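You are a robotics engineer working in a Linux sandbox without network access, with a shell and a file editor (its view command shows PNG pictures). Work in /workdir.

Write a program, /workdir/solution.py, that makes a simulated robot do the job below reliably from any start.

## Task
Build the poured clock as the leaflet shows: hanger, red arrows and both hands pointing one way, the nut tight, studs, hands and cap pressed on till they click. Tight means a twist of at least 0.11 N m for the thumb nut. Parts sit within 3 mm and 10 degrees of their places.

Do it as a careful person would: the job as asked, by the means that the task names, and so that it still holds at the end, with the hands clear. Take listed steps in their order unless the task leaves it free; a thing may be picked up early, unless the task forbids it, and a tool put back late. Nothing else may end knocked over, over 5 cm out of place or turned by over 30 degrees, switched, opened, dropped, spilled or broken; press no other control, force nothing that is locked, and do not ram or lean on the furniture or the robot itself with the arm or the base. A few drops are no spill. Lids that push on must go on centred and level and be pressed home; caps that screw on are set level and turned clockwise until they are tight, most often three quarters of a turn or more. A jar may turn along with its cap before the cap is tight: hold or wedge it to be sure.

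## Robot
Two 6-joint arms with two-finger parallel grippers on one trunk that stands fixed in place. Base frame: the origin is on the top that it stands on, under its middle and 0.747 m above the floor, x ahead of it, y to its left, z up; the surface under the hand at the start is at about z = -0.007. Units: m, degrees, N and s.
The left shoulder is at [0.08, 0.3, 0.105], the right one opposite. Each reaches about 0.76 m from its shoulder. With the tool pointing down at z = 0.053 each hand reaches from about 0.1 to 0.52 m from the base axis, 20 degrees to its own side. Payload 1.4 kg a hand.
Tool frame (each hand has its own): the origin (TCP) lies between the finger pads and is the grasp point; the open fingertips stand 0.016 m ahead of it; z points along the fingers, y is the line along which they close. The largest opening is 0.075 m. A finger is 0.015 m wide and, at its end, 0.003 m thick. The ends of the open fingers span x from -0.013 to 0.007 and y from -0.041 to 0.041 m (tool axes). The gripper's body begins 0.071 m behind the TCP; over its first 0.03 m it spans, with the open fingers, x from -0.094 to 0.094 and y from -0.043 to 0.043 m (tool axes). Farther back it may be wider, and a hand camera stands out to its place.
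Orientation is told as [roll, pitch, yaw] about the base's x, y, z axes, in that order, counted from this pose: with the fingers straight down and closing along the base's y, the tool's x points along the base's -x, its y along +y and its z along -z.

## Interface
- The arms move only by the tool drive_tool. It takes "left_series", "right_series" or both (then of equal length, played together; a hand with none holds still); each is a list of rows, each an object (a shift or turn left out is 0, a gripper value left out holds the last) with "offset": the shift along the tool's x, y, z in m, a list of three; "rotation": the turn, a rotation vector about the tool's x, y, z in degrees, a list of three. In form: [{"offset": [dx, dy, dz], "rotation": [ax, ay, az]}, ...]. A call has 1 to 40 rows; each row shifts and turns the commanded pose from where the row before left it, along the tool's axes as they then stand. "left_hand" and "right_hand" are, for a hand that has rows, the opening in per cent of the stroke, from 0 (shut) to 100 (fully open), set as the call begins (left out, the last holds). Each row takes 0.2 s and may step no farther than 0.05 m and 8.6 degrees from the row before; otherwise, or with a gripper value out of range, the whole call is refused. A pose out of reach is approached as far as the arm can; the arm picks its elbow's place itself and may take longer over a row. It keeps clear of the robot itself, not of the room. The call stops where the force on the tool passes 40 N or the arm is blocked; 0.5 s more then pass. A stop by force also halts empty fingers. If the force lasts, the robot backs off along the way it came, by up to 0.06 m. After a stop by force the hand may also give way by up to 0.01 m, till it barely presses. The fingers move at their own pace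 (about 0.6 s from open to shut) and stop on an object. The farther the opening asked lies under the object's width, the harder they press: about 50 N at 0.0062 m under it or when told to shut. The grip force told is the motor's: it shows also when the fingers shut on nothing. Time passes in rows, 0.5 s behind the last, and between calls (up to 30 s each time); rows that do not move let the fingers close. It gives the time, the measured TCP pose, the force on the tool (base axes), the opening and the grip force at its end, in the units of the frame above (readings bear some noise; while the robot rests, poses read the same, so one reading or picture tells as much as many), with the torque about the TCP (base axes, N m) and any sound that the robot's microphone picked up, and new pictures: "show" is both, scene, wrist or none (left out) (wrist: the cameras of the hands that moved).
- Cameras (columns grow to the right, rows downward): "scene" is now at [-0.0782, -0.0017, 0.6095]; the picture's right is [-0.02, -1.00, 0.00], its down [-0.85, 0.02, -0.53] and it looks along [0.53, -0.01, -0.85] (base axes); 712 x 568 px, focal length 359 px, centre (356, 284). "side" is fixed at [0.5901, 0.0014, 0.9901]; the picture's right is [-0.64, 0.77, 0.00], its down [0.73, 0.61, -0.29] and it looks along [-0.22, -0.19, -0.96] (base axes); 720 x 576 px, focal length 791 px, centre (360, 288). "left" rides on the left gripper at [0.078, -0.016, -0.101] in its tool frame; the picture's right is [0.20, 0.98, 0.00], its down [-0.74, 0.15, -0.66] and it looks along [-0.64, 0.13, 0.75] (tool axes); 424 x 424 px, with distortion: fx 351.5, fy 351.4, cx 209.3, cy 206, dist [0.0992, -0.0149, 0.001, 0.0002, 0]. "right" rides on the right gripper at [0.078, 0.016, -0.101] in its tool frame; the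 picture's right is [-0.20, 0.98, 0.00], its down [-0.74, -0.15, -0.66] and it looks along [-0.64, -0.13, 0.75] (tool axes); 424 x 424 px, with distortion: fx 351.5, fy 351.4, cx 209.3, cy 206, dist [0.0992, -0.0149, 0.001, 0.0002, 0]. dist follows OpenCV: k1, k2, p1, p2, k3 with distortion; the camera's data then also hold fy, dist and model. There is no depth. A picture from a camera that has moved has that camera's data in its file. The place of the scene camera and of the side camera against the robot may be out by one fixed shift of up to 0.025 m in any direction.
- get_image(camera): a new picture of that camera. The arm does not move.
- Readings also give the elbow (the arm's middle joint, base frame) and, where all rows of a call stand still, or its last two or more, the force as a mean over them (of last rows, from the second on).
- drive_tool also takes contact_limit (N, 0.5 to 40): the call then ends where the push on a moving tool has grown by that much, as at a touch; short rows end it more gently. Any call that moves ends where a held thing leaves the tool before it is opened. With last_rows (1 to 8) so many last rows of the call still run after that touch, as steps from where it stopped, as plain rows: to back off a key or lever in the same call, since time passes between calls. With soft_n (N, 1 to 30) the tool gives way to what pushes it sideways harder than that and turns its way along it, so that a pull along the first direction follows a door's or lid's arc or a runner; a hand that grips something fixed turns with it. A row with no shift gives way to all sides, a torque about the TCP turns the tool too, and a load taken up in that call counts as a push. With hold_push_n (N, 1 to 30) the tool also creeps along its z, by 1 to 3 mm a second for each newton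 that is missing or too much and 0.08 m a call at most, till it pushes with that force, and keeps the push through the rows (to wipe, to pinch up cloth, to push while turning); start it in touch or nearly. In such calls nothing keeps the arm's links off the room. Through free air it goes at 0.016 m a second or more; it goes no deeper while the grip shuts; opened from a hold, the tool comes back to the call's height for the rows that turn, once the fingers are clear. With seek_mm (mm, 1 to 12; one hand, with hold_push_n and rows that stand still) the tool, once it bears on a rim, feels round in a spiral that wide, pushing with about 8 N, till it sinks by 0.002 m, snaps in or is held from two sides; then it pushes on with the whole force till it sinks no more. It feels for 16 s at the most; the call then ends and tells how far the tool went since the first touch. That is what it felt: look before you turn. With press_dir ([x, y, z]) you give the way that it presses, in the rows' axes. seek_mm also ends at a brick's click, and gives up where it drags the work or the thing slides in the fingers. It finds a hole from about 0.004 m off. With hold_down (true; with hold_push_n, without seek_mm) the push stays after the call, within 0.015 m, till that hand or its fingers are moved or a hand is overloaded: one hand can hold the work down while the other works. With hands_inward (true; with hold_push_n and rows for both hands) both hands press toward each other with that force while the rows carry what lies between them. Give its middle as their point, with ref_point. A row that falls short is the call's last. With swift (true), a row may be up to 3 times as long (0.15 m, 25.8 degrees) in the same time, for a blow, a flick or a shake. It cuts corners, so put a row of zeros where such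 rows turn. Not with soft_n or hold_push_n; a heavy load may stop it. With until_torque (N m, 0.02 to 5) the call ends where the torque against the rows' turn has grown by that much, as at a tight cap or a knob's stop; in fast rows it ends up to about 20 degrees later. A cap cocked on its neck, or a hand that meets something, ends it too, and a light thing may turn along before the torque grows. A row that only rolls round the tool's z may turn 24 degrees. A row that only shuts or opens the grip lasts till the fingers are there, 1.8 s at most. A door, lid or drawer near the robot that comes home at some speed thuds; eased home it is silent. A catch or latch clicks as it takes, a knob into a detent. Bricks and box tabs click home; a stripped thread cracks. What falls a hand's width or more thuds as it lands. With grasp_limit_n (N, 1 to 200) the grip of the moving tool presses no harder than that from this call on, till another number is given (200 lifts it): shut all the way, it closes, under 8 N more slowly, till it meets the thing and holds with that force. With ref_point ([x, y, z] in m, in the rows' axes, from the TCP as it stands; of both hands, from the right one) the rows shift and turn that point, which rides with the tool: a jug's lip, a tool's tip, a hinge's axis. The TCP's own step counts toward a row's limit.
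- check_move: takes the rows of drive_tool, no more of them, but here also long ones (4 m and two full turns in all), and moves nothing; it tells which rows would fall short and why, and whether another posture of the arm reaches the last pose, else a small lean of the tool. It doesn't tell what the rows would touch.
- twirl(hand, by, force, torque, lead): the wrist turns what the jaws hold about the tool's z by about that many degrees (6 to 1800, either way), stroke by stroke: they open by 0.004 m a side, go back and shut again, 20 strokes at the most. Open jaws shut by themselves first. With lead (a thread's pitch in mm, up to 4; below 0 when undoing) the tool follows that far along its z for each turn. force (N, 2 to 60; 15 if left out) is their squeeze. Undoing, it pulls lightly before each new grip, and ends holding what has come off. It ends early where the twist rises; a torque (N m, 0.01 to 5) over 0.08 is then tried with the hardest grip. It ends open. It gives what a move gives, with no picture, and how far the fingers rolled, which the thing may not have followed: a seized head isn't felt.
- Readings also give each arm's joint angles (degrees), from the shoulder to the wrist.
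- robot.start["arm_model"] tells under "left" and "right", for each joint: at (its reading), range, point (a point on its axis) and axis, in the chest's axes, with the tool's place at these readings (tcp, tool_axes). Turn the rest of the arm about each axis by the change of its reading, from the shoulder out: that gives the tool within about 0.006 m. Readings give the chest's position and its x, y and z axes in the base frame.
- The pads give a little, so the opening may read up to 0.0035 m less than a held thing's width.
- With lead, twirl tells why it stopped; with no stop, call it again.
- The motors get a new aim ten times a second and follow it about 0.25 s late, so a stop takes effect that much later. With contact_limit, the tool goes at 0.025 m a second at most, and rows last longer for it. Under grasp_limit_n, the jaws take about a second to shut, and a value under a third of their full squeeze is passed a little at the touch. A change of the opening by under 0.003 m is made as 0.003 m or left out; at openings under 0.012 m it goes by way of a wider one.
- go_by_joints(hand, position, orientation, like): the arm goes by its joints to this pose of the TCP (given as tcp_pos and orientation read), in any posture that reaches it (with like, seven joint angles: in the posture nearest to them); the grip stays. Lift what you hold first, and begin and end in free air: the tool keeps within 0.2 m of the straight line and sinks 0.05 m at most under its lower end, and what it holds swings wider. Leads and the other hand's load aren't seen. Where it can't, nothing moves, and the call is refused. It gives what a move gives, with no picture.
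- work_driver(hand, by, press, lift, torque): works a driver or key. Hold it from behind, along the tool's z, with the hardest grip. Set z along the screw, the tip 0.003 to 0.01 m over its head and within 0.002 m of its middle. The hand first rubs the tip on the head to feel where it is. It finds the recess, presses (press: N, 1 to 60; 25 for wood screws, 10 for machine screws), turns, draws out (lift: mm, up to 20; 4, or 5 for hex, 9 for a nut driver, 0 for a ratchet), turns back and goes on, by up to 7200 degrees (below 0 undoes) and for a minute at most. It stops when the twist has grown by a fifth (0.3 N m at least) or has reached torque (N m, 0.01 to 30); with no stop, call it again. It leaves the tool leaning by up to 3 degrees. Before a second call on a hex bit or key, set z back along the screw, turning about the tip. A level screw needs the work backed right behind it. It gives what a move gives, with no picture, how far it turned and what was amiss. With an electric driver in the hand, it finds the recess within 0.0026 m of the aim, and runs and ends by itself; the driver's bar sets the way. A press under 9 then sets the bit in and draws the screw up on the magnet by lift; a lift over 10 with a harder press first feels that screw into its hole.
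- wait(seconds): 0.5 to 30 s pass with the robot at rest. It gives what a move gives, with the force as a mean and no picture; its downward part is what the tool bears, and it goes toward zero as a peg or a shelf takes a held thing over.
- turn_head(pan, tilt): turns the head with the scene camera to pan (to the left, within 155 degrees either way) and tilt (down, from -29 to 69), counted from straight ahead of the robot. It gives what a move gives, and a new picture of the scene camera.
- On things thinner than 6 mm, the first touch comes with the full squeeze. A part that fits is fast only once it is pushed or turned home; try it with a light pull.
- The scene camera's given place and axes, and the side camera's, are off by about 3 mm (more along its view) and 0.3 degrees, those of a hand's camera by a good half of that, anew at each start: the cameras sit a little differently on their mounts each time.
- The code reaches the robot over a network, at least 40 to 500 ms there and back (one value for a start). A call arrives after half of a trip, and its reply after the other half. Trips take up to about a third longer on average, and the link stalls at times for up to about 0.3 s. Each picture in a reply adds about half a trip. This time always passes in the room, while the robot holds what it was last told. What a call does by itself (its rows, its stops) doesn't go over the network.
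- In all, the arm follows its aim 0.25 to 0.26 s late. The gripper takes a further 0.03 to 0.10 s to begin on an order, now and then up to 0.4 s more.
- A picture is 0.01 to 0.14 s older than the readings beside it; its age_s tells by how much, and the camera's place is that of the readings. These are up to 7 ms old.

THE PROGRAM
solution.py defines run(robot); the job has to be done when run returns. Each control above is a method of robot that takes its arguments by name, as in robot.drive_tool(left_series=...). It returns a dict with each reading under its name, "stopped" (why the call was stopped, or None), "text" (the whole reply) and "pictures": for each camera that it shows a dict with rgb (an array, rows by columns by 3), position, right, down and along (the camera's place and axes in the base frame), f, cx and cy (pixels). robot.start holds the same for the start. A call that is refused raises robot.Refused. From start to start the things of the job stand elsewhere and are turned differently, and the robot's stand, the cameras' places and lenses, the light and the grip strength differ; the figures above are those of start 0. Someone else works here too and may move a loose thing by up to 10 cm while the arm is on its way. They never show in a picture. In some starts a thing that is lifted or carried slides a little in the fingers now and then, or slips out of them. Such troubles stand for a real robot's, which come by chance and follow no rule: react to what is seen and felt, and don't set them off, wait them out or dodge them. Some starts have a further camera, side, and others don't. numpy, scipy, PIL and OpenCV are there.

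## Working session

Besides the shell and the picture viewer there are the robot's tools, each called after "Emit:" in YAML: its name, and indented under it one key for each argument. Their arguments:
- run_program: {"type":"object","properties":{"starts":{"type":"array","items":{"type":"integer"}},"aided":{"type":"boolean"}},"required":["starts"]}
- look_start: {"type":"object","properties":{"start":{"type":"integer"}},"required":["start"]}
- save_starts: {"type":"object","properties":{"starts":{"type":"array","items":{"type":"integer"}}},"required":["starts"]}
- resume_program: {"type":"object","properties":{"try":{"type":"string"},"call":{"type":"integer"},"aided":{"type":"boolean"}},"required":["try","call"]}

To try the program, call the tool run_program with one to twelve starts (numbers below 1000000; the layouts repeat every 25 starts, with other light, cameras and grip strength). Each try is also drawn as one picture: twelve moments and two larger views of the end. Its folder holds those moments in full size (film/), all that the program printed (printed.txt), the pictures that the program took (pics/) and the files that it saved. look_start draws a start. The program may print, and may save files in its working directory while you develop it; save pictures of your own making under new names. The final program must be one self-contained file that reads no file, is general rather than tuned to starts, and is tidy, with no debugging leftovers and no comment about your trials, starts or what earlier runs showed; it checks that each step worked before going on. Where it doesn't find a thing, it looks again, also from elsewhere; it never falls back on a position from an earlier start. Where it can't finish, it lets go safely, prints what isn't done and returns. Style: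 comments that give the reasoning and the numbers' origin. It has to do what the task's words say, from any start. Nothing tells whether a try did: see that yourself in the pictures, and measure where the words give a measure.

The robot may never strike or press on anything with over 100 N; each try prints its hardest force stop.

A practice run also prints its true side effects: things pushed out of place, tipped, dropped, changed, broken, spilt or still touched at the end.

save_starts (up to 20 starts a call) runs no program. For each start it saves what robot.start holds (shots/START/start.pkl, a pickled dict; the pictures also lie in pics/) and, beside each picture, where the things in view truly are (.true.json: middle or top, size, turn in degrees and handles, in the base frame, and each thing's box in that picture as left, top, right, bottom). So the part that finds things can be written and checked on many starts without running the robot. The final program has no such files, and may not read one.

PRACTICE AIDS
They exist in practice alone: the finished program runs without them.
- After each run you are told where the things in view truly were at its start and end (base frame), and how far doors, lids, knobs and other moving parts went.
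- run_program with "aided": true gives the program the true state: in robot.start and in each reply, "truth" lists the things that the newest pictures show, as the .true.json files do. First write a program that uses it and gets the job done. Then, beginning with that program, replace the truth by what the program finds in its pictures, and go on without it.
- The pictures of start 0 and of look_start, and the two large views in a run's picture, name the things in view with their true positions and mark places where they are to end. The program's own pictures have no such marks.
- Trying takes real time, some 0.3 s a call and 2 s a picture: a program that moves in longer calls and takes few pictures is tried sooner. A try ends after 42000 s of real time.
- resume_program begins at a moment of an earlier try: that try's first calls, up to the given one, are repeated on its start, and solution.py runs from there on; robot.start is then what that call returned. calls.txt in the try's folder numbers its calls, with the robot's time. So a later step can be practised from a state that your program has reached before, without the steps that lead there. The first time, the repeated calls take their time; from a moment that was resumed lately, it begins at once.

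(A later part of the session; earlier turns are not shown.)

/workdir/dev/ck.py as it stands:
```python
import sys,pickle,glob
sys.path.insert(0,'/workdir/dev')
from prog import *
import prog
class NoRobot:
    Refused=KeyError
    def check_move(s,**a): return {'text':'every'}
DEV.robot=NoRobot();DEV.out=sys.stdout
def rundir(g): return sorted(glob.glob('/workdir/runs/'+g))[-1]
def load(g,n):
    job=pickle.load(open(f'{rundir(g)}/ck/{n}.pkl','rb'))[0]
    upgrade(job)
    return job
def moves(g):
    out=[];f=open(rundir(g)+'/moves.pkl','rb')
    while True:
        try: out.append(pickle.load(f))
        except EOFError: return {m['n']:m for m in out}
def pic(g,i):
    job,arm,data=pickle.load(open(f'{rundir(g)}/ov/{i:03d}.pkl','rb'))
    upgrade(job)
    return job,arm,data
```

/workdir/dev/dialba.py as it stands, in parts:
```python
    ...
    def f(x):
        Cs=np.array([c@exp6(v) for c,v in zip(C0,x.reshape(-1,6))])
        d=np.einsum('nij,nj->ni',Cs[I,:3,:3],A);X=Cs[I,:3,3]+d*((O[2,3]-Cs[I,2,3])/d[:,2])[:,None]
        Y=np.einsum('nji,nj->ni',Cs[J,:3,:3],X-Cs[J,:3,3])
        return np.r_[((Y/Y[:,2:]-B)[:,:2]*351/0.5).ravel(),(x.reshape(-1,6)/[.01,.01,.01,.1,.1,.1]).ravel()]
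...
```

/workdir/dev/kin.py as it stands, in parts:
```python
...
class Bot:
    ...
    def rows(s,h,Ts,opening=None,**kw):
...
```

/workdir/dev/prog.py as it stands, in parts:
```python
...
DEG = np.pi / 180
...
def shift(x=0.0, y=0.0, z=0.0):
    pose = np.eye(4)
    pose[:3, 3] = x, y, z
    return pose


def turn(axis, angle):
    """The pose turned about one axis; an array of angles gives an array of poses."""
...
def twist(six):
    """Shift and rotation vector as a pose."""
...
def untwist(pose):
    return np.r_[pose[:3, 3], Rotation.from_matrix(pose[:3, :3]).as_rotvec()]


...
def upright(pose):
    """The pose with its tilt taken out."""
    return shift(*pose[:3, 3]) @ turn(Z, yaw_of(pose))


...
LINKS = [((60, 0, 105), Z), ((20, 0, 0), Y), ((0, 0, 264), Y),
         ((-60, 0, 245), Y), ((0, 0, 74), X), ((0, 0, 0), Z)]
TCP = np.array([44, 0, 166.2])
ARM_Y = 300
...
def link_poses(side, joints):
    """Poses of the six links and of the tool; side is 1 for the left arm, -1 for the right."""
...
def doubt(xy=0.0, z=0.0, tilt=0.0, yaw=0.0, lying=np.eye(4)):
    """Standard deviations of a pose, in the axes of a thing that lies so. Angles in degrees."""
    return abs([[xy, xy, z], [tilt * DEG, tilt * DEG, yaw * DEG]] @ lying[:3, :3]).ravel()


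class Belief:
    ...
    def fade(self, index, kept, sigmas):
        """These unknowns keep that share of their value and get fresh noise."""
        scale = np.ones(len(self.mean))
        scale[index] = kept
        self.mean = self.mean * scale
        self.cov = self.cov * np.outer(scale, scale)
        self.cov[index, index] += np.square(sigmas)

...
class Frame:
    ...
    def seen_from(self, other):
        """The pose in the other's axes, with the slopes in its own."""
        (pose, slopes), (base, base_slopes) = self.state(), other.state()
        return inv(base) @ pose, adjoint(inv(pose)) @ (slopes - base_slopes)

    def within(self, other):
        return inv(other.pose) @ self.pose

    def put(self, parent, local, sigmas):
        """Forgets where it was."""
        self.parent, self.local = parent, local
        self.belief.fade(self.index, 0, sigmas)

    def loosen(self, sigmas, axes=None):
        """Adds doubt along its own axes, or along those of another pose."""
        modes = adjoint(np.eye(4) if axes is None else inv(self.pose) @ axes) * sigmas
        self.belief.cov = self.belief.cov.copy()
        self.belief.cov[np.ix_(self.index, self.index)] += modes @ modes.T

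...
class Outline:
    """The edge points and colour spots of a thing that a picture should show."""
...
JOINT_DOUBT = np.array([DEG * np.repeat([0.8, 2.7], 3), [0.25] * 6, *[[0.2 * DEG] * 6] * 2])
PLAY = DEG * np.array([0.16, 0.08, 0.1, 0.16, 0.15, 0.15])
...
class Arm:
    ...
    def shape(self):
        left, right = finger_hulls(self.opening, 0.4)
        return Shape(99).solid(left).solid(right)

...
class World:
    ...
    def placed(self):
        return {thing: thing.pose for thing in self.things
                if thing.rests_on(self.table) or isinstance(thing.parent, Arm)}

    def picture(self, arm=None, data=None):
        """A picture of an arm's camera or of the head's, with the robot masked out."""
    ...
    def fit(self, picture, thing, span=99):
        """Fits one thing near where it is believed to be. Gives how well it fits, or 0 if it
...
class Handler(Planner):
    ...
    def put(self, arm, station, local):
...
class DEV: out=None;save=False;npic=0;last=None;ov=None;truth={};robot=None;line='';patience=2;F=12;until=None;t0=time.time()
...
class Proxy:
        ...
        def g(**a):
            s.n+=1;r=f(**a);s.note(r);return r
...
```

View /workdir/v/a.png

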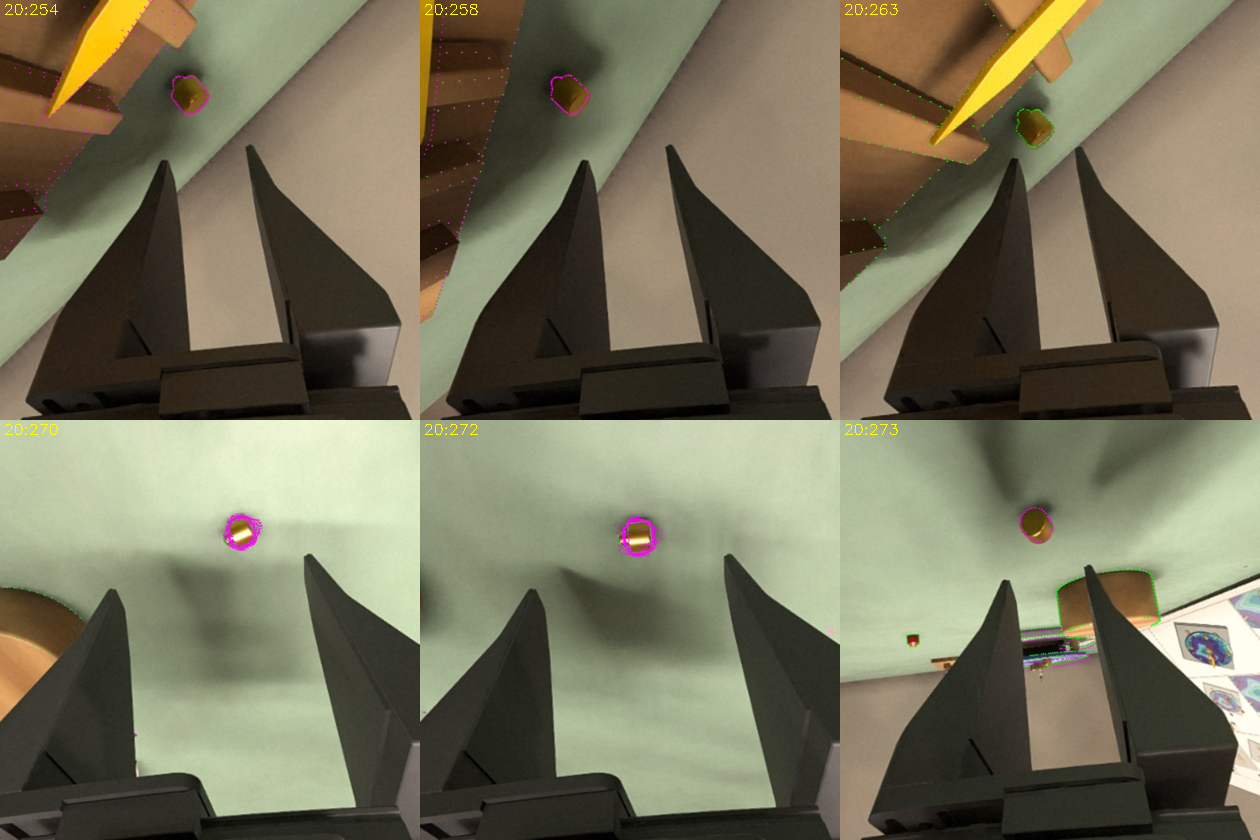

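```bash
cd /workdir/dev; sed -n 1,63p ../src/d_vision.py; sed -n 89,185p ../src/d_vision.py; ./E <<'X'
from ck import *
DEV.out=None;rows=[[],[]]
for i in (254,258,263,270,272,273):
    j,arm,data=pic('056_start20',i);p=j.picture(arm,data)
    c={254:(190,95),258:(151,96),263:(197,128),270:(243,113),272:(220,118),273:(199,106)}[i]
    sl=np.s_[c[1]-26:c[1]+26,c[0]-26:c[0]+26]
    rows[0].append(cv2.resize(p.rgb[sl][...,::-1],None,fx=4,fy=4,interpolation=cv2.INTER_CUBIC))
    t=p.tints['stud'] if isinstance(p.tints,dict) else p.tints('stud')
    rows[1].append(cv2.applyColorMap(cv2.resize(np.uint8((128+t[sl]*128).clip(0,255)),None,fx=4,fy=4,interpolation=cv2.INTER_CUBIC),cv2.COLORMAP_JET))
cv2.imwrite('/workdir/v/a.png',np.vstack([np.hstack(r) for r in rows]))
X
```

```text
# ------------------------------------------------------------------ pictures

def ramp(value, zero, one):
    return np.clip((value - zero) / (one - zero), 0, 1)


def chroma(rgb):
    """Log ratios red/green and blue/green, which shade hardly changes, and log brightness."""
    level = cv2.GaussianBlur(rgb.astype(np.float32), (0, 0), 0.7) + 6
    red, green, blue = np.moveaxis(np.log(level), -1, 0)
    return np.dstack([red - green, blue - green, np.log(level.mean(2))])


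def table_colour(rgb):
    """The green top is the reference that takes out a camera's colour cast. A cast trades
    red for blue, so the sum of both ratios still tells green from grey."""
    pixels = chroma(rgb)[::3, ::3].reshape(-1, 3)
    red, blue, light = pixels.T
    green = (abs(red + blue + 0.29) < 0.13) & (abs(red - blue) < 0.55) & (light > 4.2)
    return np.median(pixels[green], 0) if green.mean() > 0.06 else None


class Picture:
    def __init__(self, data, camera, reference):
        self.rgb, self.camera = data["rgb"], camera
        self.size = np.array(self.rgb.shape[1::-1])
        self.focal = np.array([data["f"], data.get("fy", data["f"])])
        self.centre = np.array([data["cx"], data["cy"]])
        self.lens = np.array(data.get("dist", np.zeros(5)), float)
        self.clear = np.ones(self.rgb.shape[:2], np.uint8)      # 0 where the robot is in the way
        # The square root evens out the grain; colour counts half as much again as brightness.
        root = np.sqrt(self.rgb.astype(np.float32) + 4)
        self.tone = 1.5 * root - 0.5 * root.mean(2, keepdims=True)
        red, blue, light = np.moveaxis(chroma(self.rgb) - np.float32(reference), -1, 0)
        self.layers = {0: np.dstack([*self.classes(red, blue, light), *self.edge_field()])}
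        glint = cv2.getStructuringElement(cv2.MORPH_ELLIPSE, (7, 7))        # glints have no tint
        self.tints = {name: cv2.morphologyEx(tint, cv2.MORPH_CLOSE, glint)
                      for name, tint in (("stud", 0.5 * red - blue), ("cap", red.copy()))}

    def classes(self, red, blue, light):
        """Membership of each colour class; the limits lie midway between the kit's colours."""
        neutral = np.hypot(red - 0.12, blue - 0.15)
        paling = 0 if isinstance(self.camera.parent, Arm) else 0.14     # of a stud seen from afar
        return [ramp(np.hypot(red, blue), 0.12, 0.06),
                ramp(neutral, 0.11, 0.05) * ramp(light, -0.55, -0.25),
                ramp(neutral, 0.2, 0.12) * ramp(light, -0.25, -0.55),
                ramp(np.hypot(red - 0.13, blue - 0.07), 0.12, 0.06) * ramp(light, -0.45, -0.1),
                ramp(red - blue, 0.35, 0.5) * ramp(red, 0.8, 0.6) * ramp(blue, -0.65, -0.45),
                ramp(paling - blue - 0.5 * red, 0.29, 0.44) * ramp(red + paling, 0.89, 0.74),
                ramp(red, 0.5, 0.8) * ramp(blue, -0.35, -0.15) * ramp(red - blue, 0.2, 0.45),
                ramp(np.maximum(blue - 0.05, -red), 0.18, 0.35)]

    def edge_field(self):
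        """Thin edges as vectors of twice their angle: blurred, lines stay and texture cancels."""
        smooth = cv2.GaussianBlur(self.tone, (0, 0), 0.9)
        dx, dy = cv2.Sobel(smooth, -1, 1, 0) / 8, cv2.Sobel(smooth, -1, 0, 1) / 8
        cosine, sine = (dx * dx - dy * dy).sum(2), 2 * (dx * dy).sum(2)
        power = np.hypot(cosine, sine) + 1e-9
        strength = np.sqrt(power)
        weight = ramp(strength, 0.06, 0.25) * ramp(
            strength / cv2.dilate(strength, np.ones((3, 3))), 0.6, 1.0) / power
        return cosine * weight, sine * weight

    def shows(self, pixels, masked=True):
        inside = ((pixels > 3) & (pixels < self.size - 4)).all(-1)
        if not masked:
            return inside
        cell = np.where(inside[..., None], pixels + 0.5, 0).astype(int)
        return inside & (self.clear[cell[..., 1], cell[..., 0]] > 0)

    def sample(self, pixels, layer, blur):
        """Values of the colour classes (0 to 7) or of the edge field (8, 9), blurred."""
        if blur not in self.layers:
            full = self.layers[0] * self.clear[..., None]
            small = full if blur < 3 else cv2.blur(full, (3, 3))[::2, ::2]
            self.layers[blur] = cv2.GaussianBlur(small, (0, 0), blur if blur < 3 else blur / 2)
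        inside = self.shows(pixels, False)
        cell = np.where(inside[..., None], pixels / (1 if blur < 3 else 2) + 0.5, 0).astype(int)
        return self.layers[blur][cell[..., 1], cell[..., 0], layer] * inside

    def along_edge(self, pixels, normals, blur):
        """How much edge there is at the pixels that runs across the normals."""
        nx, ny = normals.T
        return (self.sample(pixels, 8, blur) * (nx * nx - ny * ny)
                + self.sample(pixels, 9, blur) * 2 * nx * ny)

    def colour_match(self, poses, spots, blur):
        pixels = self.project(apply(poses, spots[:, :3]))
        return self.sample(pixels, spots[:, 3].astype(int), blur) @ spots[:, 4]

    def cover(self, knob):
        """How much more of a knob's silhouette has its tint than has not, in mm squared."""
        pose, inside = knob.within(self.camera), np.zeros_like(self.clear)
        for _, corners in knob.shape.solids:
            self.fill(inside, apply(pose, corners), 1)
        tint = self.tints[knob.name]
        ground = np.percentile(tint[cv2.dilate(inside, np.ones((15, 15))) > 0], 25)
        member = ramp(tint[inside & self.clear > 0] - ground, 0.15, 0.5)
        return (2 * member - 1).sum() * ((pose @ [*knob.shape.middle, 1])[Z] / self.focal[0]) ** 2

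    def fill(self, mask, corners, value):
        """Paints a convex solid, given in camera axes, into the mask."""
        pixels = np.clip(self.project(corners), -3000, 3000).round().astype(np.int32)
        cv2.fillConvexPoly(mask, cv2.convexHull(pixels), value)

    def nearest_edges(self, pixels, normals, reach):
        """For each pixel the offset along its normal to a near, strong edge, and its strength."""
        steps = np.arange(-reach - 1.5, reach + 1.6, 0.5)
        line = pixels[:, None] + steps[:, None] * normals[:, None]
        tone = sum(cv2.remap(self.tone, np.float32(line + k * normals[:, None, ::-1] * [-1, 1]),
                             None, cv2.INTER_CUBIC, borderMode=cv2.BORDER_REPLICATE)
                   for k in (-1, 0, 1))
        # The square root would draw an edge to its dark side, so it is undone to locate one.
        contrast, slope = (norm(t[:, 3:-1] - t[:, 1:-3] + (t[:, 4:] - t[:, :-4]) / 2, axis=2) / 6
                           for t in (tone, tone ** 2))
        before, here, after = slope[:, :-2], slope[:, 1:-1], slope[:, 2:]
        contrast, steps = contrast[:, 1:-1], steps[3:-3]
        peak = (here >= before) & (here > after) & (contrast > 0.2)
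        merit = peak * np.minimum(contrast, 1.5) * np.exp(-0.5 * (steps / (0.6 * reach)) ** 2)
        best = np.arange(len(pixels)), merit.argmax(1)
        curve = np.minimum(before[best] - 2 * here[best] + after[best], -1e-6)
        offset = steps[best[1]] + peak[best] * 0.25 * (before[best] - after[best]) / curve
        found = pixels + offset[:, None] * normals
        return offset, np.minimum(contrast[best], 1) * peak[best] * (self.along_edge(found, normals, 0) >= 0)

    def tint_edges(self, name, pixels, normals, reach):
        """The same for the edge of a knob's tint, which shade does not disturb."""
        outward = np.sign(((pixels - pixels.mean(0)) * normals).sum(1))
        steps = np.arange(-reach - 2, reach + 2.1, 0.5)
        line = pixels[:, None] + np.outer(outward, steps)[..., None] * normals[:, None]
        tint = cv2.remap(self.tints[name], np.float32(line), None, cv2.INTER_LINEAR,
                         borderMode=cv2.BORDER_REPLICATE)
        tint -= tint.min(1, keepdims=True)
        rise = np.clip(tint.max(1, keepdims=True), 0.3, 0.8)
        inside = ramp(tint / rise, 0.3, 0.7)
        offsets = outward * (steps[0] - 0.25 + inside.sum(1) / 2)
        # Against a dark ground the tint spreads by a pixel; a sharp edge there corrects that.
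        nudges, sharp = self.nearest_edges(pixels + offsets[:, None] * normals, normals, 1.5)
        return offsets + 0.8 * nudges * (sharp > 0), inside[:, 0] * (1 - inside[:, -1])


def hidden(points, eye, blockers):
    """Which points (base axes) are hidden from the eye by (shape, pose) pairs."""
    out = np.zeros(len(points), bool)
    rays = points - eye
    rays /= norm(rays, axis=1, keepdims=True)
    for shape, pose in blockers:
        size = norm(shape.corners, axis=1).max()
        near = np.flatnonzero(norm(np.cross(rays, pose[:3, 3] - eye), axis=1) < size)
        ends = apply(inv(pose), np.r_[points[near], [eye]])
        for planes, _ in shape.solids if len(near) else []:
            height = ends @ planes[:, :3].T + planes[:, 3] + 0.15
            start, end = height[:-1], height[-1]
            cut = start / (start - end + 1e-9)
            enter = np.where(start > 0, np.where(end > 0, 9, cut), 0).max(1)
            leave = np.where(end > 0, np.where(start > 0, -9, cut), 1).min(1)
            out[near] |= enter < leave
    return out
```

View /workdir/v/a.png

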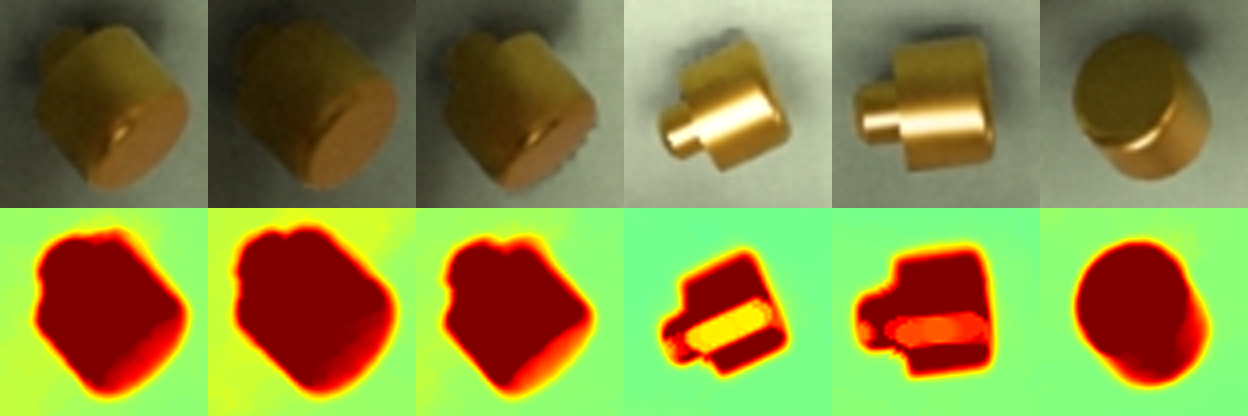

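```bash
cd /workdir/dev; ./E <<'X'
from ck import *
DEV.out=None
for i in (253,254,258,263,266,271,272,273):
    j,arm,data=pic('056_start20',i);p=j.picture(arm,data);s=[x for x in j.studs if x not in j.done][0]
    if not s.parent:
        k=pic('056_start20',273 if i>260 else 254)[0];s2=[x for x in k.studs if x not in k.done][0];s.put(j.table,s2.within(k.table),doubt(1))
    a=s.within(p.camera)@[*s.shape.middle,1];s.loosen(doubt(6,6,3,3))
    if i>270:s.loosen(doubt(0,0,0,10),upright(shift(*s.middle)))
    for _ in range(1): j.fit(p,s)
    b=s.within(p.camera)@[*s.shape.middle,1];print(i,(arm.joints/DEG).round(),a[:3],(b-a)[:3],DEV.line);DEV.line=''
X
head -c 1500 m12.py
```

```text
253 [-18.  55.  50.  30.  -6.  -8.] [  0.49 -57.71 204.47] [ 1.46 -0.32  1.09]  stud(34 1.00 0.3 m0.6)
254 [-16.  72.  23.  35.  12.  49.] [-15.43 -42.25 145.29] [  7.49  -0.9  -10.3 ]  stud(49 0.98 0.7 m2.1)
258 [-13.  73.  22.  36.  28.  67.] [-26.48 -43.02 141.86] [  3.98   1.21 -10.62]  stud(53 1.00 0.9 m1.8)
263 [-18.  72.  27.  29.   3.  41.] [ -7.63 -30.99 139.72] [ 1.57  0.51 -4.83]  stud(51 0.98 0.4 m1.1)
266 [-18.  73.  29.  27.   3.  41.] [ -4.   -21.75 140.33] [0. 0. 0.]  stud!(45 0.73 0.2 m2.1)
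271 [ 81. -11. 138.  25.  24.  32.] [ -0.06 -41.43 166.77] [ 1.13  3.08 -3.22]  stud(43 1.00 0.7 m0.8)
272 [ 70.  18. 103.  55.  -1. -12.] [  2.42 -37.4  147.01] [ 0.27  1.92 -3.64]  stud(49 0.98 0.2 m0.9)
273 [ 84.  20. 102.  74.  37. 109.] [ -2.42 -45.14 150.56] [-1.66  4.84 -4.61]  stud(44 1.00 0.7 m1.3)
def main(robot,job):
    job=Job(robot);rng=np.random.default_rng(1);res=[]
    for a in job.arms: job.park(a)
    for op in (23,67):
        for a in job.arms: a.set_opening(op)
        for zone,N in (('own',550),('pole',500),('other',200),('any',250)):
            k=0
            while k<N:
                arm=job.arms[rng.integers(2)];an=rng.uniform(-1.7,1.7);u=np.array([np.cos(an),np.sin(an)]);z=rng.uniform(0,30) if rng.random()<.6 else rng.uniform(0,200)
                p={'own':arm.axis+u*rng.uniform(55,190),'pole':u*rng.uniform(50,150),'other':arm.axis*[1,-1]+u*rng.uniform(50,160),'any':arm.axis+u*rng.uniform(150,420)}[zone]
                T=shift(*p,z)@leaning(rng.uniform(0,7),rng.uniform(-45,90 if zone=='any' else 55)*DEG)@turn(X,rng.normal(0,15)*DEG)
                if zone=='any' and rng.random()<.5: T=T@turn(Z,rng.uniform(-2,2))
                q=joints_for(arm.side,T)
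                if joint_room(q)<DEG: continue
                k+=1;P=link_poses(arm.side,np.linspace(arm.aim,q,6)[1:])[6];rows=[];c=arm.command
                for p in P:
                    s=untwist(inv(c)@p);c=p;rows.append({'offset':(s[:3]/1e3).tolist(),'rotation':(s[3:]/DEG).tolist()})
                try: res.append((zone,op,arm.side,T,q,robot.check_move(**{arm.name+'_series':rows})['text']))
                except robot.Refused as e: log(e)
    pickle.dump(res,open('res.pkl','wb'));log(robot.check_move(**{arm.name+'_series':rows}).keys())
```

```bash
cd /workdir/dev; cat > bc.py <<'X'
from ck import *
DEV.out=None;out=[]
for run in sys.argv[2:]:
  last={}
  for f in sorted(glob.glob(f'/workdir/runs/{run}/ov/*.pkl')):
    i=int(f[-7:-4]);j,arm,data=pic(run,i)
    if arm is None or arm.held is j.kit['dial'] or i<8 or abs(last.get(arm.side,0)-arm.joints).max()<0.15: continue
    last[arm.side]=arm.joints;p=j.picture(arm,data);B=j.belief
    B.fade(arm.play,1,5*PLAY);m0,c0=B.mean,B.cov
    for k in ('board','holder'):
        b=j.kit[k];B.mean,B.cov=m0,c0
        if not b.parent or len(Outline(p,b,j.placed()).edges)<60: continue
        rec=[];up=B.update;B.update=lambda r,m:(rec.append(r),up(r,m))
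        ok=j.fit(p,b);del B.update
        if ok>0.93:
            pose,sl=b.seen_from(p.camera);W=rec[-1]@np.linalg.pinv(sl)
            out.append((run,i,arm.side,k,arm.joints,arm.pattern,pose,W,arm.camera.local,b.pose,B.mean[arm.terms]))
pickle.dump(out,open(sys.argv[1],'wb'));print(len(out))
X
./E bc.py bc20.pkl 049_start20 056_start20
cat > bs.py <<'X'
from ck import *
D=pickle.load(open(sys.argv[1],'rb'));side=int(sys.argv[2]);D=[d for d in D if d[2]==side];print(len(D))
P0={d[3]:upright(d[9]) for d in D}
def fk(q,g):
    T=shift(y=side*ARM_Y)
    for k,(o,a) in enumerate(LINKS): T=T@shift(*o)@twist(g[k])@turn(a,q[k])
    return T@shift(*TCP)
def pred(x,d,dq=0):
    q=d[4]+(d[5]*x[:24].reshape(4,6)).sum(0)+dq;k=30+3*(d[3]=='board')
    return inv(fk(q,x[37:73].reshape(6,6))@d[8]@twist(x[24:30]))@shift(z=x[36]-P0[d[3]][2,3])@P0[d[3]]@shift(*x[k:k+2])@turn(Z,x[k+2])
for name,geo in (('now',[1e-6]*6),('len',[1.5]*3+[1e-7]*3),('ang',[1e-6]*3+[.4*DEG]*3)):
    pr=np.r_[JOINT_DOUBT.ravel(),doubt(1,2,.16,.16),[30,30,.1]*2,10,geo*6];x0=np.zeros(73);x0[6:12]=1;x=x0.copy();x[:24]=D[-1][10].ravel()
    def one(x,d,dq=0): return d[7]@untwist(inv(d[6])@pred(x,d,dq))
    Ws=[]
    for d in D:
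        J=np.array([one(x,d,e)-one(x,d) for e in np.diag(PLAY)]).T;Ws.append(inv(np.linalg.cholesky(np.eye(6)*2+J@J.T)))
    f=lambda x:np.r_[np.concatenate([W@one(x,d) for W,d in zip(Ws,D)]),(x-x0)/pr]
    for it in range(3):
        r=f(x);J=np.array([(f(x+e*1e-3)-r)/1e-3 for e in np.diag(pr)]).T;w=np.r_[np.repeat(1/np.sqrt(1+(r[:-73].reshape(-1,6)**2).sum(1)/(30 if it else 1e9)),6),np.ones(73)]
        x=x-pr*np.linalg.lstsq(J*w[:,None],r*w,rcond=None)[0]
    r=f(x);m=norm(r[:-73].reshape(-1,6),axis=1);print(name,'chi2',(r**2).sum().round(),'prior',(r[-73:]**2).sum().round(),'median m',np.median(m).round(2),'off',x[:6]/DEG,'droop',x[6:12],'cam',x[24:30]*[1,1,1,57,57,57])
    if name!='now': print((x[37:73].reshape(6,6)*[1,1,1,57,57,57])[:,slice(0,3) if name=='len' else slice(3,6)].T)
    print([(D[k][0][:3],D[k][1],D[k][3][0],round(m[k],1)) for k in np.argsort(-m)[:6]])
X
./E bs.py bc20.pkl -1
```

```text
119
107
now chi2 525.0 prior 21.0 median m 1.38 off [ 0.02 -0.91  0.23 -2.91  0.07  2.77] droop [1.   0.95 1.03 0.9  0.88 0.98] cam [-0.19 -1.58  0.05 -0.04  0.03  0.05]
[('056', 256, 'b', np.float64(7.6)), ('056', 252, 'b', np.float64(6.3)), ('049', 19, 'b', np.float64(6.1)), ('056', 260, 'b', np.float64(6.0)), ('056', 258, 'b', np.float64(5.9)), ('056', 254, 'b', np.float64(5.7))]
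len chi2 474.0 prior 18.0 median m 1.49 off [ 0.03 -0.69  0.01 -2.91  0.06  2.81] droop [1.   0.86 1.   0.93 0.89 0.99] cam [-0.24 -0.82 -0.44  0.01  0.01  0.03]
[[-0.03 -0.68 -0.54  0.38  0.65  0.65]
 [ 0.01 -0.6  -0.6  -0.6  -0.6   1.11]
 [ 0.1   0.1   1.11 -0.65 -0.46  1.02]]
[('056', 256, 'b', np.float64(6.8)), ('049', 19, 'b', np.float64(5.5)), ('056', 252, 'b', np.float64(5.5)), ('056', 254, 'b', np.float64(5.2)), ('056', 260, 'b', np.float64(5.2)), ('056', 258, 'b', np.float64(4.6))]
ang chi2 366.0 prior 24.0 median m 1.04 off [-0.02 -0.21  0.2  -2.34  0.12  2.88] droop [1.   0.96 1.02 0.92 0.97 1.01] cam [-0.22 -1.63  0.37  0.04 -0.02  0.01]
[[ 0.04 -0.25  0.07 -0.13  0.    0.  ]
 [-0.72 -0.05  0.05 -0.05 -0.44 -0.14]
 [-0.    0.03  0.28  0.06 -0.16  0.06]]
[('056', 256, 'b', np.float64(6.8)), ('056', 252, 'b', np.float64(5.6)), ('049', 19, 'b', np.float64(5.3)), ('056', 260, 'b', np.float64(5.3)), ('056', 254, 'b', np.float64(5.0)), ('056', 258, 'b', np.float64(4.9))]
```

```bash
cd /workdir/dev; cat >> bs.py <<'X'
if len(sys.argv)>3:
  for k in np.sort(np.argsort(-m)[:10]):
    d=D[k];J=np.array([one(x,d,e)-one(x,d) for e in np.diag(5*PLAY)]).T;dq=-5*PLAY*(J.T@inv(np.eye(6)*2+J@J.T)@one(x,d))
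    print(d[1],d[3][0],(d[4]/DEG).round(),(dq/DEG).round(1),(link_poses(side,d[4]+dq)[6]-link_poses(side,d[4])[6])[:3,3].round(1),(d[9][:3,3]).round(1))
X
sed -i "s/,('len',\[1.5\]\*3+\[1e-7\]\*3)//; s/round(m\[k\],1))/float(round(m[k],1)))/" bs.py
./E bs.py bc20.pkl -1 1 | tail -10
(for s in 0 11; do ./E bc.py bc$s.pkl 049_start$s; done) & (for s in 19 15; do ./E bc.py bc$s.pkl 049_start$s $(ls ../runs | grep "054_start$s$"); done); wait
for a in "0 -1" "15 -1" "11 1" "19 1"; do set -- $a; ./E bs.py bc$1.pkl $2 | cut -c1-150; done
```

```text
19 b [ 8. 67. 21. 71. 32. 49.] [-0.8  0.4  0.2 -0.5 -0.1 -0.4] [ 1.3 -8.  -3.8] [ 623.1 -432.1   -1.9]
282 b [-11.  61.  25.  74.  -1.  -3.] [-0.2  0.2  0.1 -0.2  0.3  0.2] [-0.1 -2.2 -2.1] [ 623.3 -432.7   -1.2]
309 b [-10.  59.  29.  71.   0.  -3.] [-0.2  0.   0.  -0.1  0.2  0.3] [-0.1 -2.6 -0.4] [ 623.3 -432.7   -1.2]
250 b [-16.  63.  25.  82. -11.  64.] [-0.5  0.2  0.1 -0.4  0.2  0.1] [ 0.4 -5.1 -2.4] [ 623.3 -432.7   -1.1]
252 b [ -9.  69.  23.  52.  13. -97.] [-0.2  0.4  0.1 -0.6  0.2  0.2] [ 0.1 -3.3 -4.3] [ 621.2 -434.8   -1.1]
254 b [-16.  72.  23.  35.  12.  49.] [-0.6  0.4  0.1 -0.6  0.  -0.3] [-1.2 -7.3 -3.6] [ 621.9 -434.    -1. ]
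256 b [ -9.  71.  20.  54.  13. -98.] [-0.3  0.5  0.2 -0.9  0.3  0.1] [ 0.5 -4.6 -4.4] [ 622.  -433.9   -1. ]
258 b [-13.  73.  22.  36.  28.  67.] [-0.4  0.3  0.1 -0.6 -0.  -0.1] [-0.2 -4.5 -3.1] [ 621.2 -434.6   -1. ]
260 b [ -9.  70.  24.  52.  13. -98.] [-0.2  0.4  0.1 -0.6  0.2  0.1] [ 0.3 -3.2 -3.8] [ 621.5 -434.3   -1. ]
264 b [-18.  72.  31.  26.   3.  41.] [-0.2 -0.1  0.1  0.2  0.2  0.1] [-1.6 -3.1  0.2] [ 621.8 -434.    -1. ]
47
44
47
115
40
now chi2 110.0 prior 6.0 median m 1.51 off [-0.05 -0.59 -0.55  1.09  0.25 -0.21] droop [1.   0.91 0.97 1.02 0.98 1.  ] cam [-0.91  0.57 -1.33 -0.04 -0
[('049', 91, 'b', 2.7), ('049', 19, 'b', 2.6), ('049', 173, 'b', 2.4), ('049', 17, 'b', 2.4), ('049', 103, 'b', 2.2), ('049', 54, 'b', 2.2)]
ang chi2 42.0 prior 9.0 median m 0.76 off [-0.05  0.07 -0.57  1.2  -0.14 -0.2 ] droop [1.   1.02 0.98 1.01 1.04 1.  ] cam [-0.97  0.64 -1.44 -0.02 -0.
[[-0.07  0.05  0.09  0.11 -0.   -0.  ]
 [-0.77  0.02 -0.14  0.03 -0.07 -0.09]
 [-0.01 -0.01 -0.08  0.02 -0.06 -0.  ]]
[('049', 13, 'b', 2.4), ('049', 148, 'h', 1.5), ('049', 91, 'b', 1.3), ('049', 54, 'b', 1.2), ('049', 16, 'b', 1.1), ('049', 53, 'h', 1.1)]
100
now chi2 187.0 prior 11.0 median m 1.23 off [-0.16 -0.48 -0.21 -1.52 -3.21  2.92] droop [1.   0.95 0.99 0.92 0.7  0.99] cam [-0.61  0.66 -0.56 -0.06  
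[('054', 235, 'b', 2.8), ('049', 201, 'h', 2.4), ('049', 87, 'h', 2.2), ('049', 55, 'h', 2.1), ('049', 24, 'b', 2.0), ('054', 230, 'b', 1.9)]
ang chi2 105.0 prior 12.0 median m 0.88 off [-0.17  0.2  -0.19 -1.32 -3.17  2.7 ] droop [1.   1.03 1.01 1.01 0.94 1.01] cam [-0.53  0.62 -0.12 -0.02  
[[-0.02 -0.14  0.03 -0.05 -0.07 -0.07]
 [-0.84  0.05 -0.05 -0.03 -0.1  -0.09]
 [-0.04 -0.04  0.07  0.09  0.07  0.06]]
[('054', 227, 'h', 2.3), ('054', 235, 'b', 1.9), ('054', 230, 'b', 1.5), ('049', 173, 'h', 1.4), ('049', 203, 'h', 1.4), ('049', 174, 'b', 1.4)]
18
now chi2 83.0 prior 15.0 median m 1.77 off [-0.02 -0.48 -0.55 -4.83  0.99 -1.18] droop [1.   1.19 0.99 0.93 1.   1.  ] cam [-0.18 -0.92 -1.1   0.05  0
[('049', 62, 'b', 3.0), ('049', 146, 'b', 2.6), ('049', 23, 'b', 2.5), ('049', 199, 'b', 2.4), ('049', 132, 'b', 2.3), ('049', 41, 'h', 2.2)]
ang chi2 32.0 prior 12.0 median m 0.92 off [-0.03 -0.06 -0.57 -4.17  1.55 -1.43] droop [1.   1.05 0.98 0.96 1.   1.  ] cam [ 0.01 -0.87 -0.63  0.08  0
[[ 0.36 -0.07  0.06  0.08  0.03  0.03]
 [-0.71 -0.02 -0.14 -0.09 -0.2  -0.2 ]
 [-0.01  0.    0.25  0.03 -0.01 -0.03]]
[('049', 23, 'b', 2.4), ('049', 62, 'b', 1.4), ('049', 72, 'h', 1.2), ('049', 199, 'b', 1.1), ('049', 178, 'h', 1.1), ('049', 199, 'h', 1.0)]
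26
now chi2 145.0 prior 15.0 median m 2.16 off [-0.02 -0.35  0.16 -1.34 -0.06 -3.04] droop [1.   1.06 1.04 1.12 0.94 1.  ] cam [ 0.45  0.07  2.57 -0.08  
[('049', 58, 'b', 3.8), ('049', 27, 'b', 3.3), ('049', 173, 'b', 3.2), ('049', 54, 'h', 3.1), ('049', 164, 'b', 3.0), ('049', 19, 'h', 3.0)]
ang chi2 37.0 prior 15.0 median m 0.81 off [-0.02  0.06  0.05 -0.93  0.55 -2.85] droop [1.   1.04 1.01 1.06 1.   1.  ] cam [ 0.79  0.76  2.87 -0.12 -0
[[ 0.22 -0.28  0.04 -0.01  0.01  0.01]
 [-1.05  0.01  0.01 -0.02 -0.21  0.08]
 [-0.   -0.    0.07  0.09 -0.16 -0.06]]
[('049', 70, 'h', 1.6), ('049', 58, 'b', 1.6), ('049', 37, 'h', 1.4), ('049', 232, 'h', 1.2), ('049', 43, 'b', 1.1), ('049', 19, 'h', 1.1)]
```

```bash
cd /workdir/dev; ./E <<'X'
from ck import *
DEV.out=None
for run,ids in (('049_start20',(18,19,20,282,309)),('056_start20',(250,251,252,253,254,256,258,264,272,273)),('054_start15',(230,235,247))):
  for i in ids:
    j,arm,d=pic(run,i);c=(inv(arm.reading)@[*np.multiply(d['position'],1000),1])[:3]
    print(run[:3],i,c.round(1),d.get('age_s'),(arm.joints/DEG).round())
X
grep -B1 "p19:" ../runs/049_start20/log.txt | cut -c1-200; grep -B1 "p25[2468]:" ../runs/056_start20/log.txt | grep "^  c" | cut -c1-100
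```

```text
049 18 [  77.1   16.8 -100.8] 0.081 [ 0. 48. 53. 50.  0. -2.]
049 19 [  76.4   16.8 -100.8] 0.082 [ 8. 67. 21. 71. 32. 49.]
049 20 [  76.8   16.6 -100.6] 0.079 [-1. 48. 49. 61. -0. -4.]
049 282 [  76.7   16.7 -100.9] 0.084 [-11.  61.  25.  74.  -1.  -3.]
049 309 [  76.6   16.7 -100.7] 0.086 [-10.  59.  29.  71.   0.  -3.]
056 250 [  76.    16.6 -100.9] 0.092 [-16.  63.  25.  82. -11.  64.]
056 251 [  76.6   17.  -100.9] 0.088 [12. 50. 40. 86. -0. -0.]
056 252 [  76.5   16.8 -100.9] 0.078 [ -9.  69.  23.  52.  13. -97.]
056 253 [  76.9   16.5 -100.9] 0.076 [-18.  55.  50.  30.  -6.  -8.]
056 254 [  76.7   16.6 -100.7] 0.086 [-16.  72.  23.  35.  12.  49.]
056 256 [  76.4   17.  -100.6] 0.082 [ -9.  71.  20.  54.  13. -98.]
056 258 [  76.5   16.8 -101. ] 0.077 [-13.  73.  22.  36.  28.  67.]
056 264 [  76.8   16.8 -100.8] 0.075 [-18.  72.  31.  26.   3.  41.]
056 272 [  76.6   16.6 -100.7] 0.097 [ 70.  18. 103.  55.  -1. -12.]
056 273 [  76.5   16.9 -100.7] 0.097 [ 84.  20. 102.  74.  37. 109.]
054 230 [  77.   17. -101.] 0.044 [ -8.  54.  50.  37.  -3. 102.]
054 235 [  75.8   16.9 -100.7] 0.019 [-4. 66. 40. 24.  9. 28.]
054 247 [  76.5   16.6 -100.9] 0.023 [ 55.  -2. 131.  32.  37.  55.]
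  c42 r 10r at [ 628.1 -270.4   48.6] lag [ 0.2  0.1 -3.1] F [ 1. -1. -0.] op 75.1 {'right_hand': 100.0}  
   p19:  boar!(233 0.55 0.7 m3.2) boar(238 0.58 0.7 m2.4) hang!(102 0.72 0.1 m2.2) hang(102 0.79 0.1 m2.0) minu(81 0.77 0.7 m3.3) minu(80 0.74 0.6 m3.4) hour(65 0.88 0.9 m1.1) thum!(37 0.81 -0.1 m2.7)
  c803 r 14r at [ 688.2 -476.1   67.3] lag [-0.8 -1.1 -0.2] F [ 2. -1.  0.] op 75.1 {'right_hand': 1
  c807 r 11r at [ 719.4 -491.6   45.7] lag [1.8 0.3 3.6] F [ 3. -1. -1.] op 31.0 {'right_hand': 41.3
  c813 r 16r at [ 687.4 -479.6   69.5] lag [ 0.8 -2.3 -3.5] F [-2. -1. -0.] op 74.8 {'right_hand': 1
  c817 r 11r at [ 723.7 -492.9   52.1] lag [-1.  -3.5 -3.2] F [-1.  1.  1.] op 30.7 {'right_hand': 4
```

```bash
cd /workdir; cat > solution.py <<'X'
def run(robot):
    s=robot.start;print({k:v for k,v in s.items() if k.startswith('right')})
X
```

```text
(no output)
```

Emit:
resume_program:
  try: "049_start20"
  call: 42
  aided: true

```text
start 20: the program ran to its end; ended at 66 s after 0 calls; force stops 0; side effects: none; picture: runs/057_start20/film.png
truly, at the start (base frame, m): clock holder middle [0.496, -0.216, 0.015], turned -40.0 degrees; clock movement middle [0.148, -0.194, 0.027], turned 162.0 degrees; steel hanger middle [0.615, -0.357, 0.017], turned -44.0 degrees; rubber washer middle [0.518, -0.457, 0.018], turned -134.0 degrees; poured dial middle [0.3, -0.035, 0.036], turned -72.0 degrees; steel washer middle [0.554, -0.492, 0.018], turned -134.0 degrees; thumb nut middle [0.59, -0.527, 0.021], turned -134.0 degrees; hour stud middle [0.66, -0.251, 0.006], turned -15.0 degrees; hour stud middle [0.361, -0.185, 0.006], turned -158.0 degrees; hour stud middle [0.731, -0.499, 0.006], turned -61.0 degrees; hour stud middle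 [0.647, -0.299, 0.006], turned 136.0 degrees; hour hand middle [0.674, -0.39, 0.02], turned 136.0 degrees; minute hand middle [0.7, -0.435, 0.02], turned 136.0 degrees; red cap middle [0.293, -0.258, 0.005], turned 109.0 degrees; wooden puck middle [0.3, -0.035, 0.016], turned -112.0 degrees; leaflet middle [0.578, 0.024, 0.131], turned -43.0 degrees
truly, at the end (base frame, m): clock holder middle [0.496, -0.216, 0.015], turned -40.0 degrees; clock movement middle [0.148, -0.194, 0.027], turned 162.0 degrees; steel hanger middle [0.615, -0.357, 0.017], turned -44.0 degrees; rubber washer middle [0.518, -0.457, 0.018], turned -134.0 degrees; poured dial middle [0.3, -0.035, 0.036], turned -72.0 degrees; steel washer middle [0.554, -0.492, 0.018], turned -134.0 degrees; thumb nut middle [0.59, -0.527, 0.021], turned -134.0 degrees; hour stud middle [0.66, -0.251, 0.006], turned -15.0 degrees; hour stud middle [0.361, -0.185, 0.006], turned -158.0 degrees; hour stud middle [0.731, -0.499, 0.006], turned -61.0 degrees; hour stud middle [0.647, -0.299, 0.006], turned 136.0 degrees; hour hand middle [0.674, -0.39, 0.02], turned 136.0 degrees; minute hand middle [0.7, -0.435, 0.02], turned 136.0 degrees; red cap middle [0.293, -0.258, 0.005], turned 109.0 degrees; parts board middle [0.621, -0.438, 0.011], turned -44.0 degrees; leaflet middle [0.578, 0.024, 0.131], turned -43.0 degrees
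{'right_tcp_pos': [0.6261, -0.2777, 0.048], 'right_orientation': [-3.7, -37.7, -45.8], 'right_ft_force': [0.4, -0.6, -0.5], 'right_mean force': [-0.16, -0.48, -0.03], 'right_wrist_torque': [0.01, 0.0, 0.0], 'right_opening': 0.0751, 'right_grasp_force': 0.0, 'right_joint angles': [8.4, 67.5, 0.0, 20.4, 71.0, 122.2, 49.3], 'right_elbow': [0.3208, -0.2611, 0.2061], "right joints allow a turn about the tool's z of": [60.0, 0.0]}
```

```bash
cd /workdir/dev; ./E bc.py bc15.pkl 049_start15 052_start15 054_start15 & ./E bc.py bc5.pkl 049_start5; wait; cat > bs2.py <<'X'
from ck import *
for st in sys.argv[1].split(','):
 for side in (1,-1):
  D=[d for d in pickle.load(open(f'bc{st}.pkl','rb')) if d[2]==side]
  if len(D)<12: continue
  P0={d[3]:upright(d[9]) for d in D};Q=np.array([d[4] for d in D]);PT=np.array([d[5] for d in D]);isb=np.array([d[3]=='board' for d in D]);MI=inv(np.array([d[6] for d in D]));W=np.array([d[7] for d in D])
  def res(x,dq=0):
    q=Q+(PT*x[:24].reshape(4,6)).sum(1)+dq;c=shift(60,side*300,0)
    T=c@twist(np.r_[0,0,0,x[37:39],0])@inv(c)@link_poses(side,q)[6]
    ob=[shift(z=x[36]-P0[n][2,3])@P0[n]@shift(*x[k:k+2])@turn(Z,x[k+2]) for n,k in (('holder',30),('board',33))]
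    E=MI@inv(T@D[0][8]@twist(x[24:30]))@np.where(isb[:,None,None],ob[1],ob[0])
    return np.einsum('nij,nj->ni',W,np.c_[E[:,:3,3],Rotation.from_matrix(E[:,:3,:3]).as_rotvec()])
  pr=np.r_[JOINT_DOUBT.ravel(),doubt(1,2,.16,.16),[30,30,.1]*2,10,2*DEG,2*DEG];x0=np.zeros(39);x0[6:12]=1;x=x0.copy();x[:24]=D[-1][10].ravel()
  J=np.stack([res(x,e)-res(x) for e in np.diag(PLAY)],-1);Ws=inv(np.linalg.cholesky(np.eye(6)*2+J@J.transpose(0,2,1)))
  f=lambda x:np.r_[np.einsum('nij,nj->ni',Ws,res(x)).ravel(),(x-x0)/pr]
  for it in range(5):
    r=f(x);A=np.array([(f(x+e*1e-3)-r)/1e-3 for e in np.diag(pr)]).T;w=np.r_[np.repeat(1/np.sqrt(1+(r[:-39].reshape(-1,6)**2).sum(1)/(5 if it else 1e9)),6),np.ones(39)]
    x=x-pr*np.linalg.lstsq(A*w[:,None],r*w,rcond=None)[0]
  r=f(x);m=norm(r[:-39].reshape(-1,6),axis=1);print(st,side,len(D),'chi2',(r**2).sum().round(),'med',np.median(m).round(2),'off',(x[:6]/DEG).round(1),'tilt',x[37:]/DEG)
  J=5*J;dq=-5*PLAY*np.einsum('nji,njk,nk->ni',J,inv(np.eye(6)*2+J@J.transpose(0,2,1)),res(x));dp=(link_poses(side,Q+dq)[6]-link_poses(side,Q)[6])[:,:3,3]
  print('    jres',(1.48*np.median(abs(dq),0)/DEG),[(int(Q[k,2]/DEG),dp[k].round().astype(int).tolist()) for k in np.argsort(Q[:,2])[:9] if Q[k,2]<32*DEG])
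X
./E bs2.py 0,5,11,15,19,20
```

```text
58
153
0 -1 40 chi2 40.0 med 0.76 off [-0.1  0.1 -0.6  1.  -0.2 -0.2] tilt [-0.06 -0.82]
    jres [0.1  0.04 0.04 0.08 0.1  0.09] [(17, [-2, 1, 0])]
5 1 26 chi2 29.0 med 0.91 off [ 0.   0.3 -0.7  0.3 -0.1 -2.3] tilt [ 0.13 -0.92]
    jres [0.17 0.04 0.05 0.08 0.07 0.09] []
5 -1 32 chi2 37.0 med 0.93 off [-0.   0.1  0.1 -0.9 -1.3 -0.2] tilt [ 0.04 -1.03]
    jres [0.17 0.06 0.04 0.11 0.07 0.06] []
11 1 18 chi2 31.0 med 1.03 off [ 0.   0.1 -0.7 -4.7  1.6 -1.4] tilt [ 0.33 -0.92]
    jres [0.1  0.07 0.08 0.12 0.06 0.08] []
11 -1 29 chi2 64.0 med 1.42 off [-0.1  0.2 -0.5 -2.2  0.6 -4. ] tilt [ 0.1  -0.89]
    jres [0.19 0.06 0.08 0.23 0.19 0.15] []
15 1 21 chi2 4.0 med 0.31 off [ 0.2  0.2  0.  -0.8  1.5  2.1] tilt [ 0.27 -1.33]
    jres [0.03 0.01 0.02 0.02 0.04 0.04] [(25, [-1, 0, 0])]
15 -1 132 chi2 134.0 med 0.88 off [-0.2  0.3 -0.2 -1.6 -3.4  2.8] tilt [-0.03 -0.95]
    jres [0.12 0.04 0.04 0.09 0.09 0.08] [(17, [0, 2, 1]), (17, [0, -2, 0]), (22, [0, 0, 0]), (24, [0, -1, 0]), (24, [1, 1, 0]), (24, [0, -1, 0]), (29, [0, 1, 0]), (29, [0, 2, -1]), (29, [0, 0, 0])]
19 1 26 chi2 32.0 med 0.84 off [ 0.   0.1  0.1 -1.1  0.7 -3.1] tilt [ 0.18 -1.12]
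    jres [0.11 0.04 0.05 0.11 0.08 0.07] []
19 -1 18 chi2 20.0 med 0.97 off [-0.   0.2 -0.4 -1.5  0.3 -1.6] tilt [ 0.13 -0.8 ]
    jres [0.16 0.05 0.08 0.18 0.1  0.08] []
20 1 12 chi2 7.0 med 0.4 off [ 0.4 -0.   0.2  3.9 -0.  -2. ] tilt [ 0.25 -0.8 ]
    jres [0.03 0.02 0.02 0.04 0.07 0.04] []
20 -1 107 chi2 546.0 med 0.88 off [ 0.   0.  -0.  -2.6  0.2  2.7] tilt [ 0.12 -0.96]
    jres [0.11 0.05 0.05 0.08 0.08 0.07] [(19, [1, -8, -6]), (20, [2, -10, -5]), (22, [0, -7, -5]), (23, [-1, -9, -5]), (23, [0, -7, -5]), (23, [0, -6, -5]), (24, [0, -4, -3]), (25, [0, 0, -1]), (25, [1, -6, -3])]
```

```bash
cd /workdir/dev; grep -n "foot\|link_poses(\|joints_for(" ../src/*.py | grep -v "^../src/a_base\|^../src/b_sh" | cut -c8-170
```

```text
e_arm.py:21:PARKED = DEG * np.array([0, -20, 62, 86, 0, 0])     # high over its own foot, out of the head's view
e_arm.py:56:    links = link_poses(side, joints)
e_arm.py:73:        self.foot = belief.add([3, 3, 2])
e_arm.py:92:        error = untwist(inv(link_poses(self.side, self.aim)[6]) @ self.reading)
e_arm.py:101:        joints = joints_for(self.side, self.reading)
e_arm.py:108:        links = link_poses(self.side, joints)
e_arm.py:126:        key = len(mean), *joints, *mean[self.foot]
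e_arm.py:128:            links = shift(*mean[self.foot]) @ link_poses(self.side, joints)
e_arm.py:134:            slopes[:3, self.foot] = np.eye(3)
e_arm.py:154:        true = joints = joints_for(self.side, shift(*-self.belief.mean[self.foot]) @ tool)
e_arm.py:161:        return shift(*self.belief.mean[self.foot]) @ link_poses(self.side, joints)[6]
e_arm.py:170:        tools = link_poses(self.side, postures)[6]
e_arm.py:174:        tools = [self.command, *link_poses(self.side, lead.reshape(6, 6))[6], *tools]
e_arm.py:191:        tools = link_poses(self.side, np.array([self.aim, *postures]))[6]
e_arm.py:199:                command = link_poses(self.side, np.clip(aim + FRICTION * self.slack, *RANGES))[6]
e_arm.py:229:        links = link_poses(self.side, joints_for(self.side, tools))
f_world.py:52:        links = link_poses(arm.side, arm.true_joints)
g_motion.py:44:        joints = joints_for(arm.side, tools)
g_motion.py:50:        near = apply(inv(link_poses(arm.side, np.nan_to_num(joints))[1]),
g_motion.py:78:        """The head's pole, both arms' feet and their plates, and an arm resting over its foot."""
g_motion.py:194:        if distance < 260:              # a small thing must be seen down to its foot
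j_handling.py:221:        lever = norm((link_poses(arm.side, start)[3][:3, 3] - point)[:2])
```

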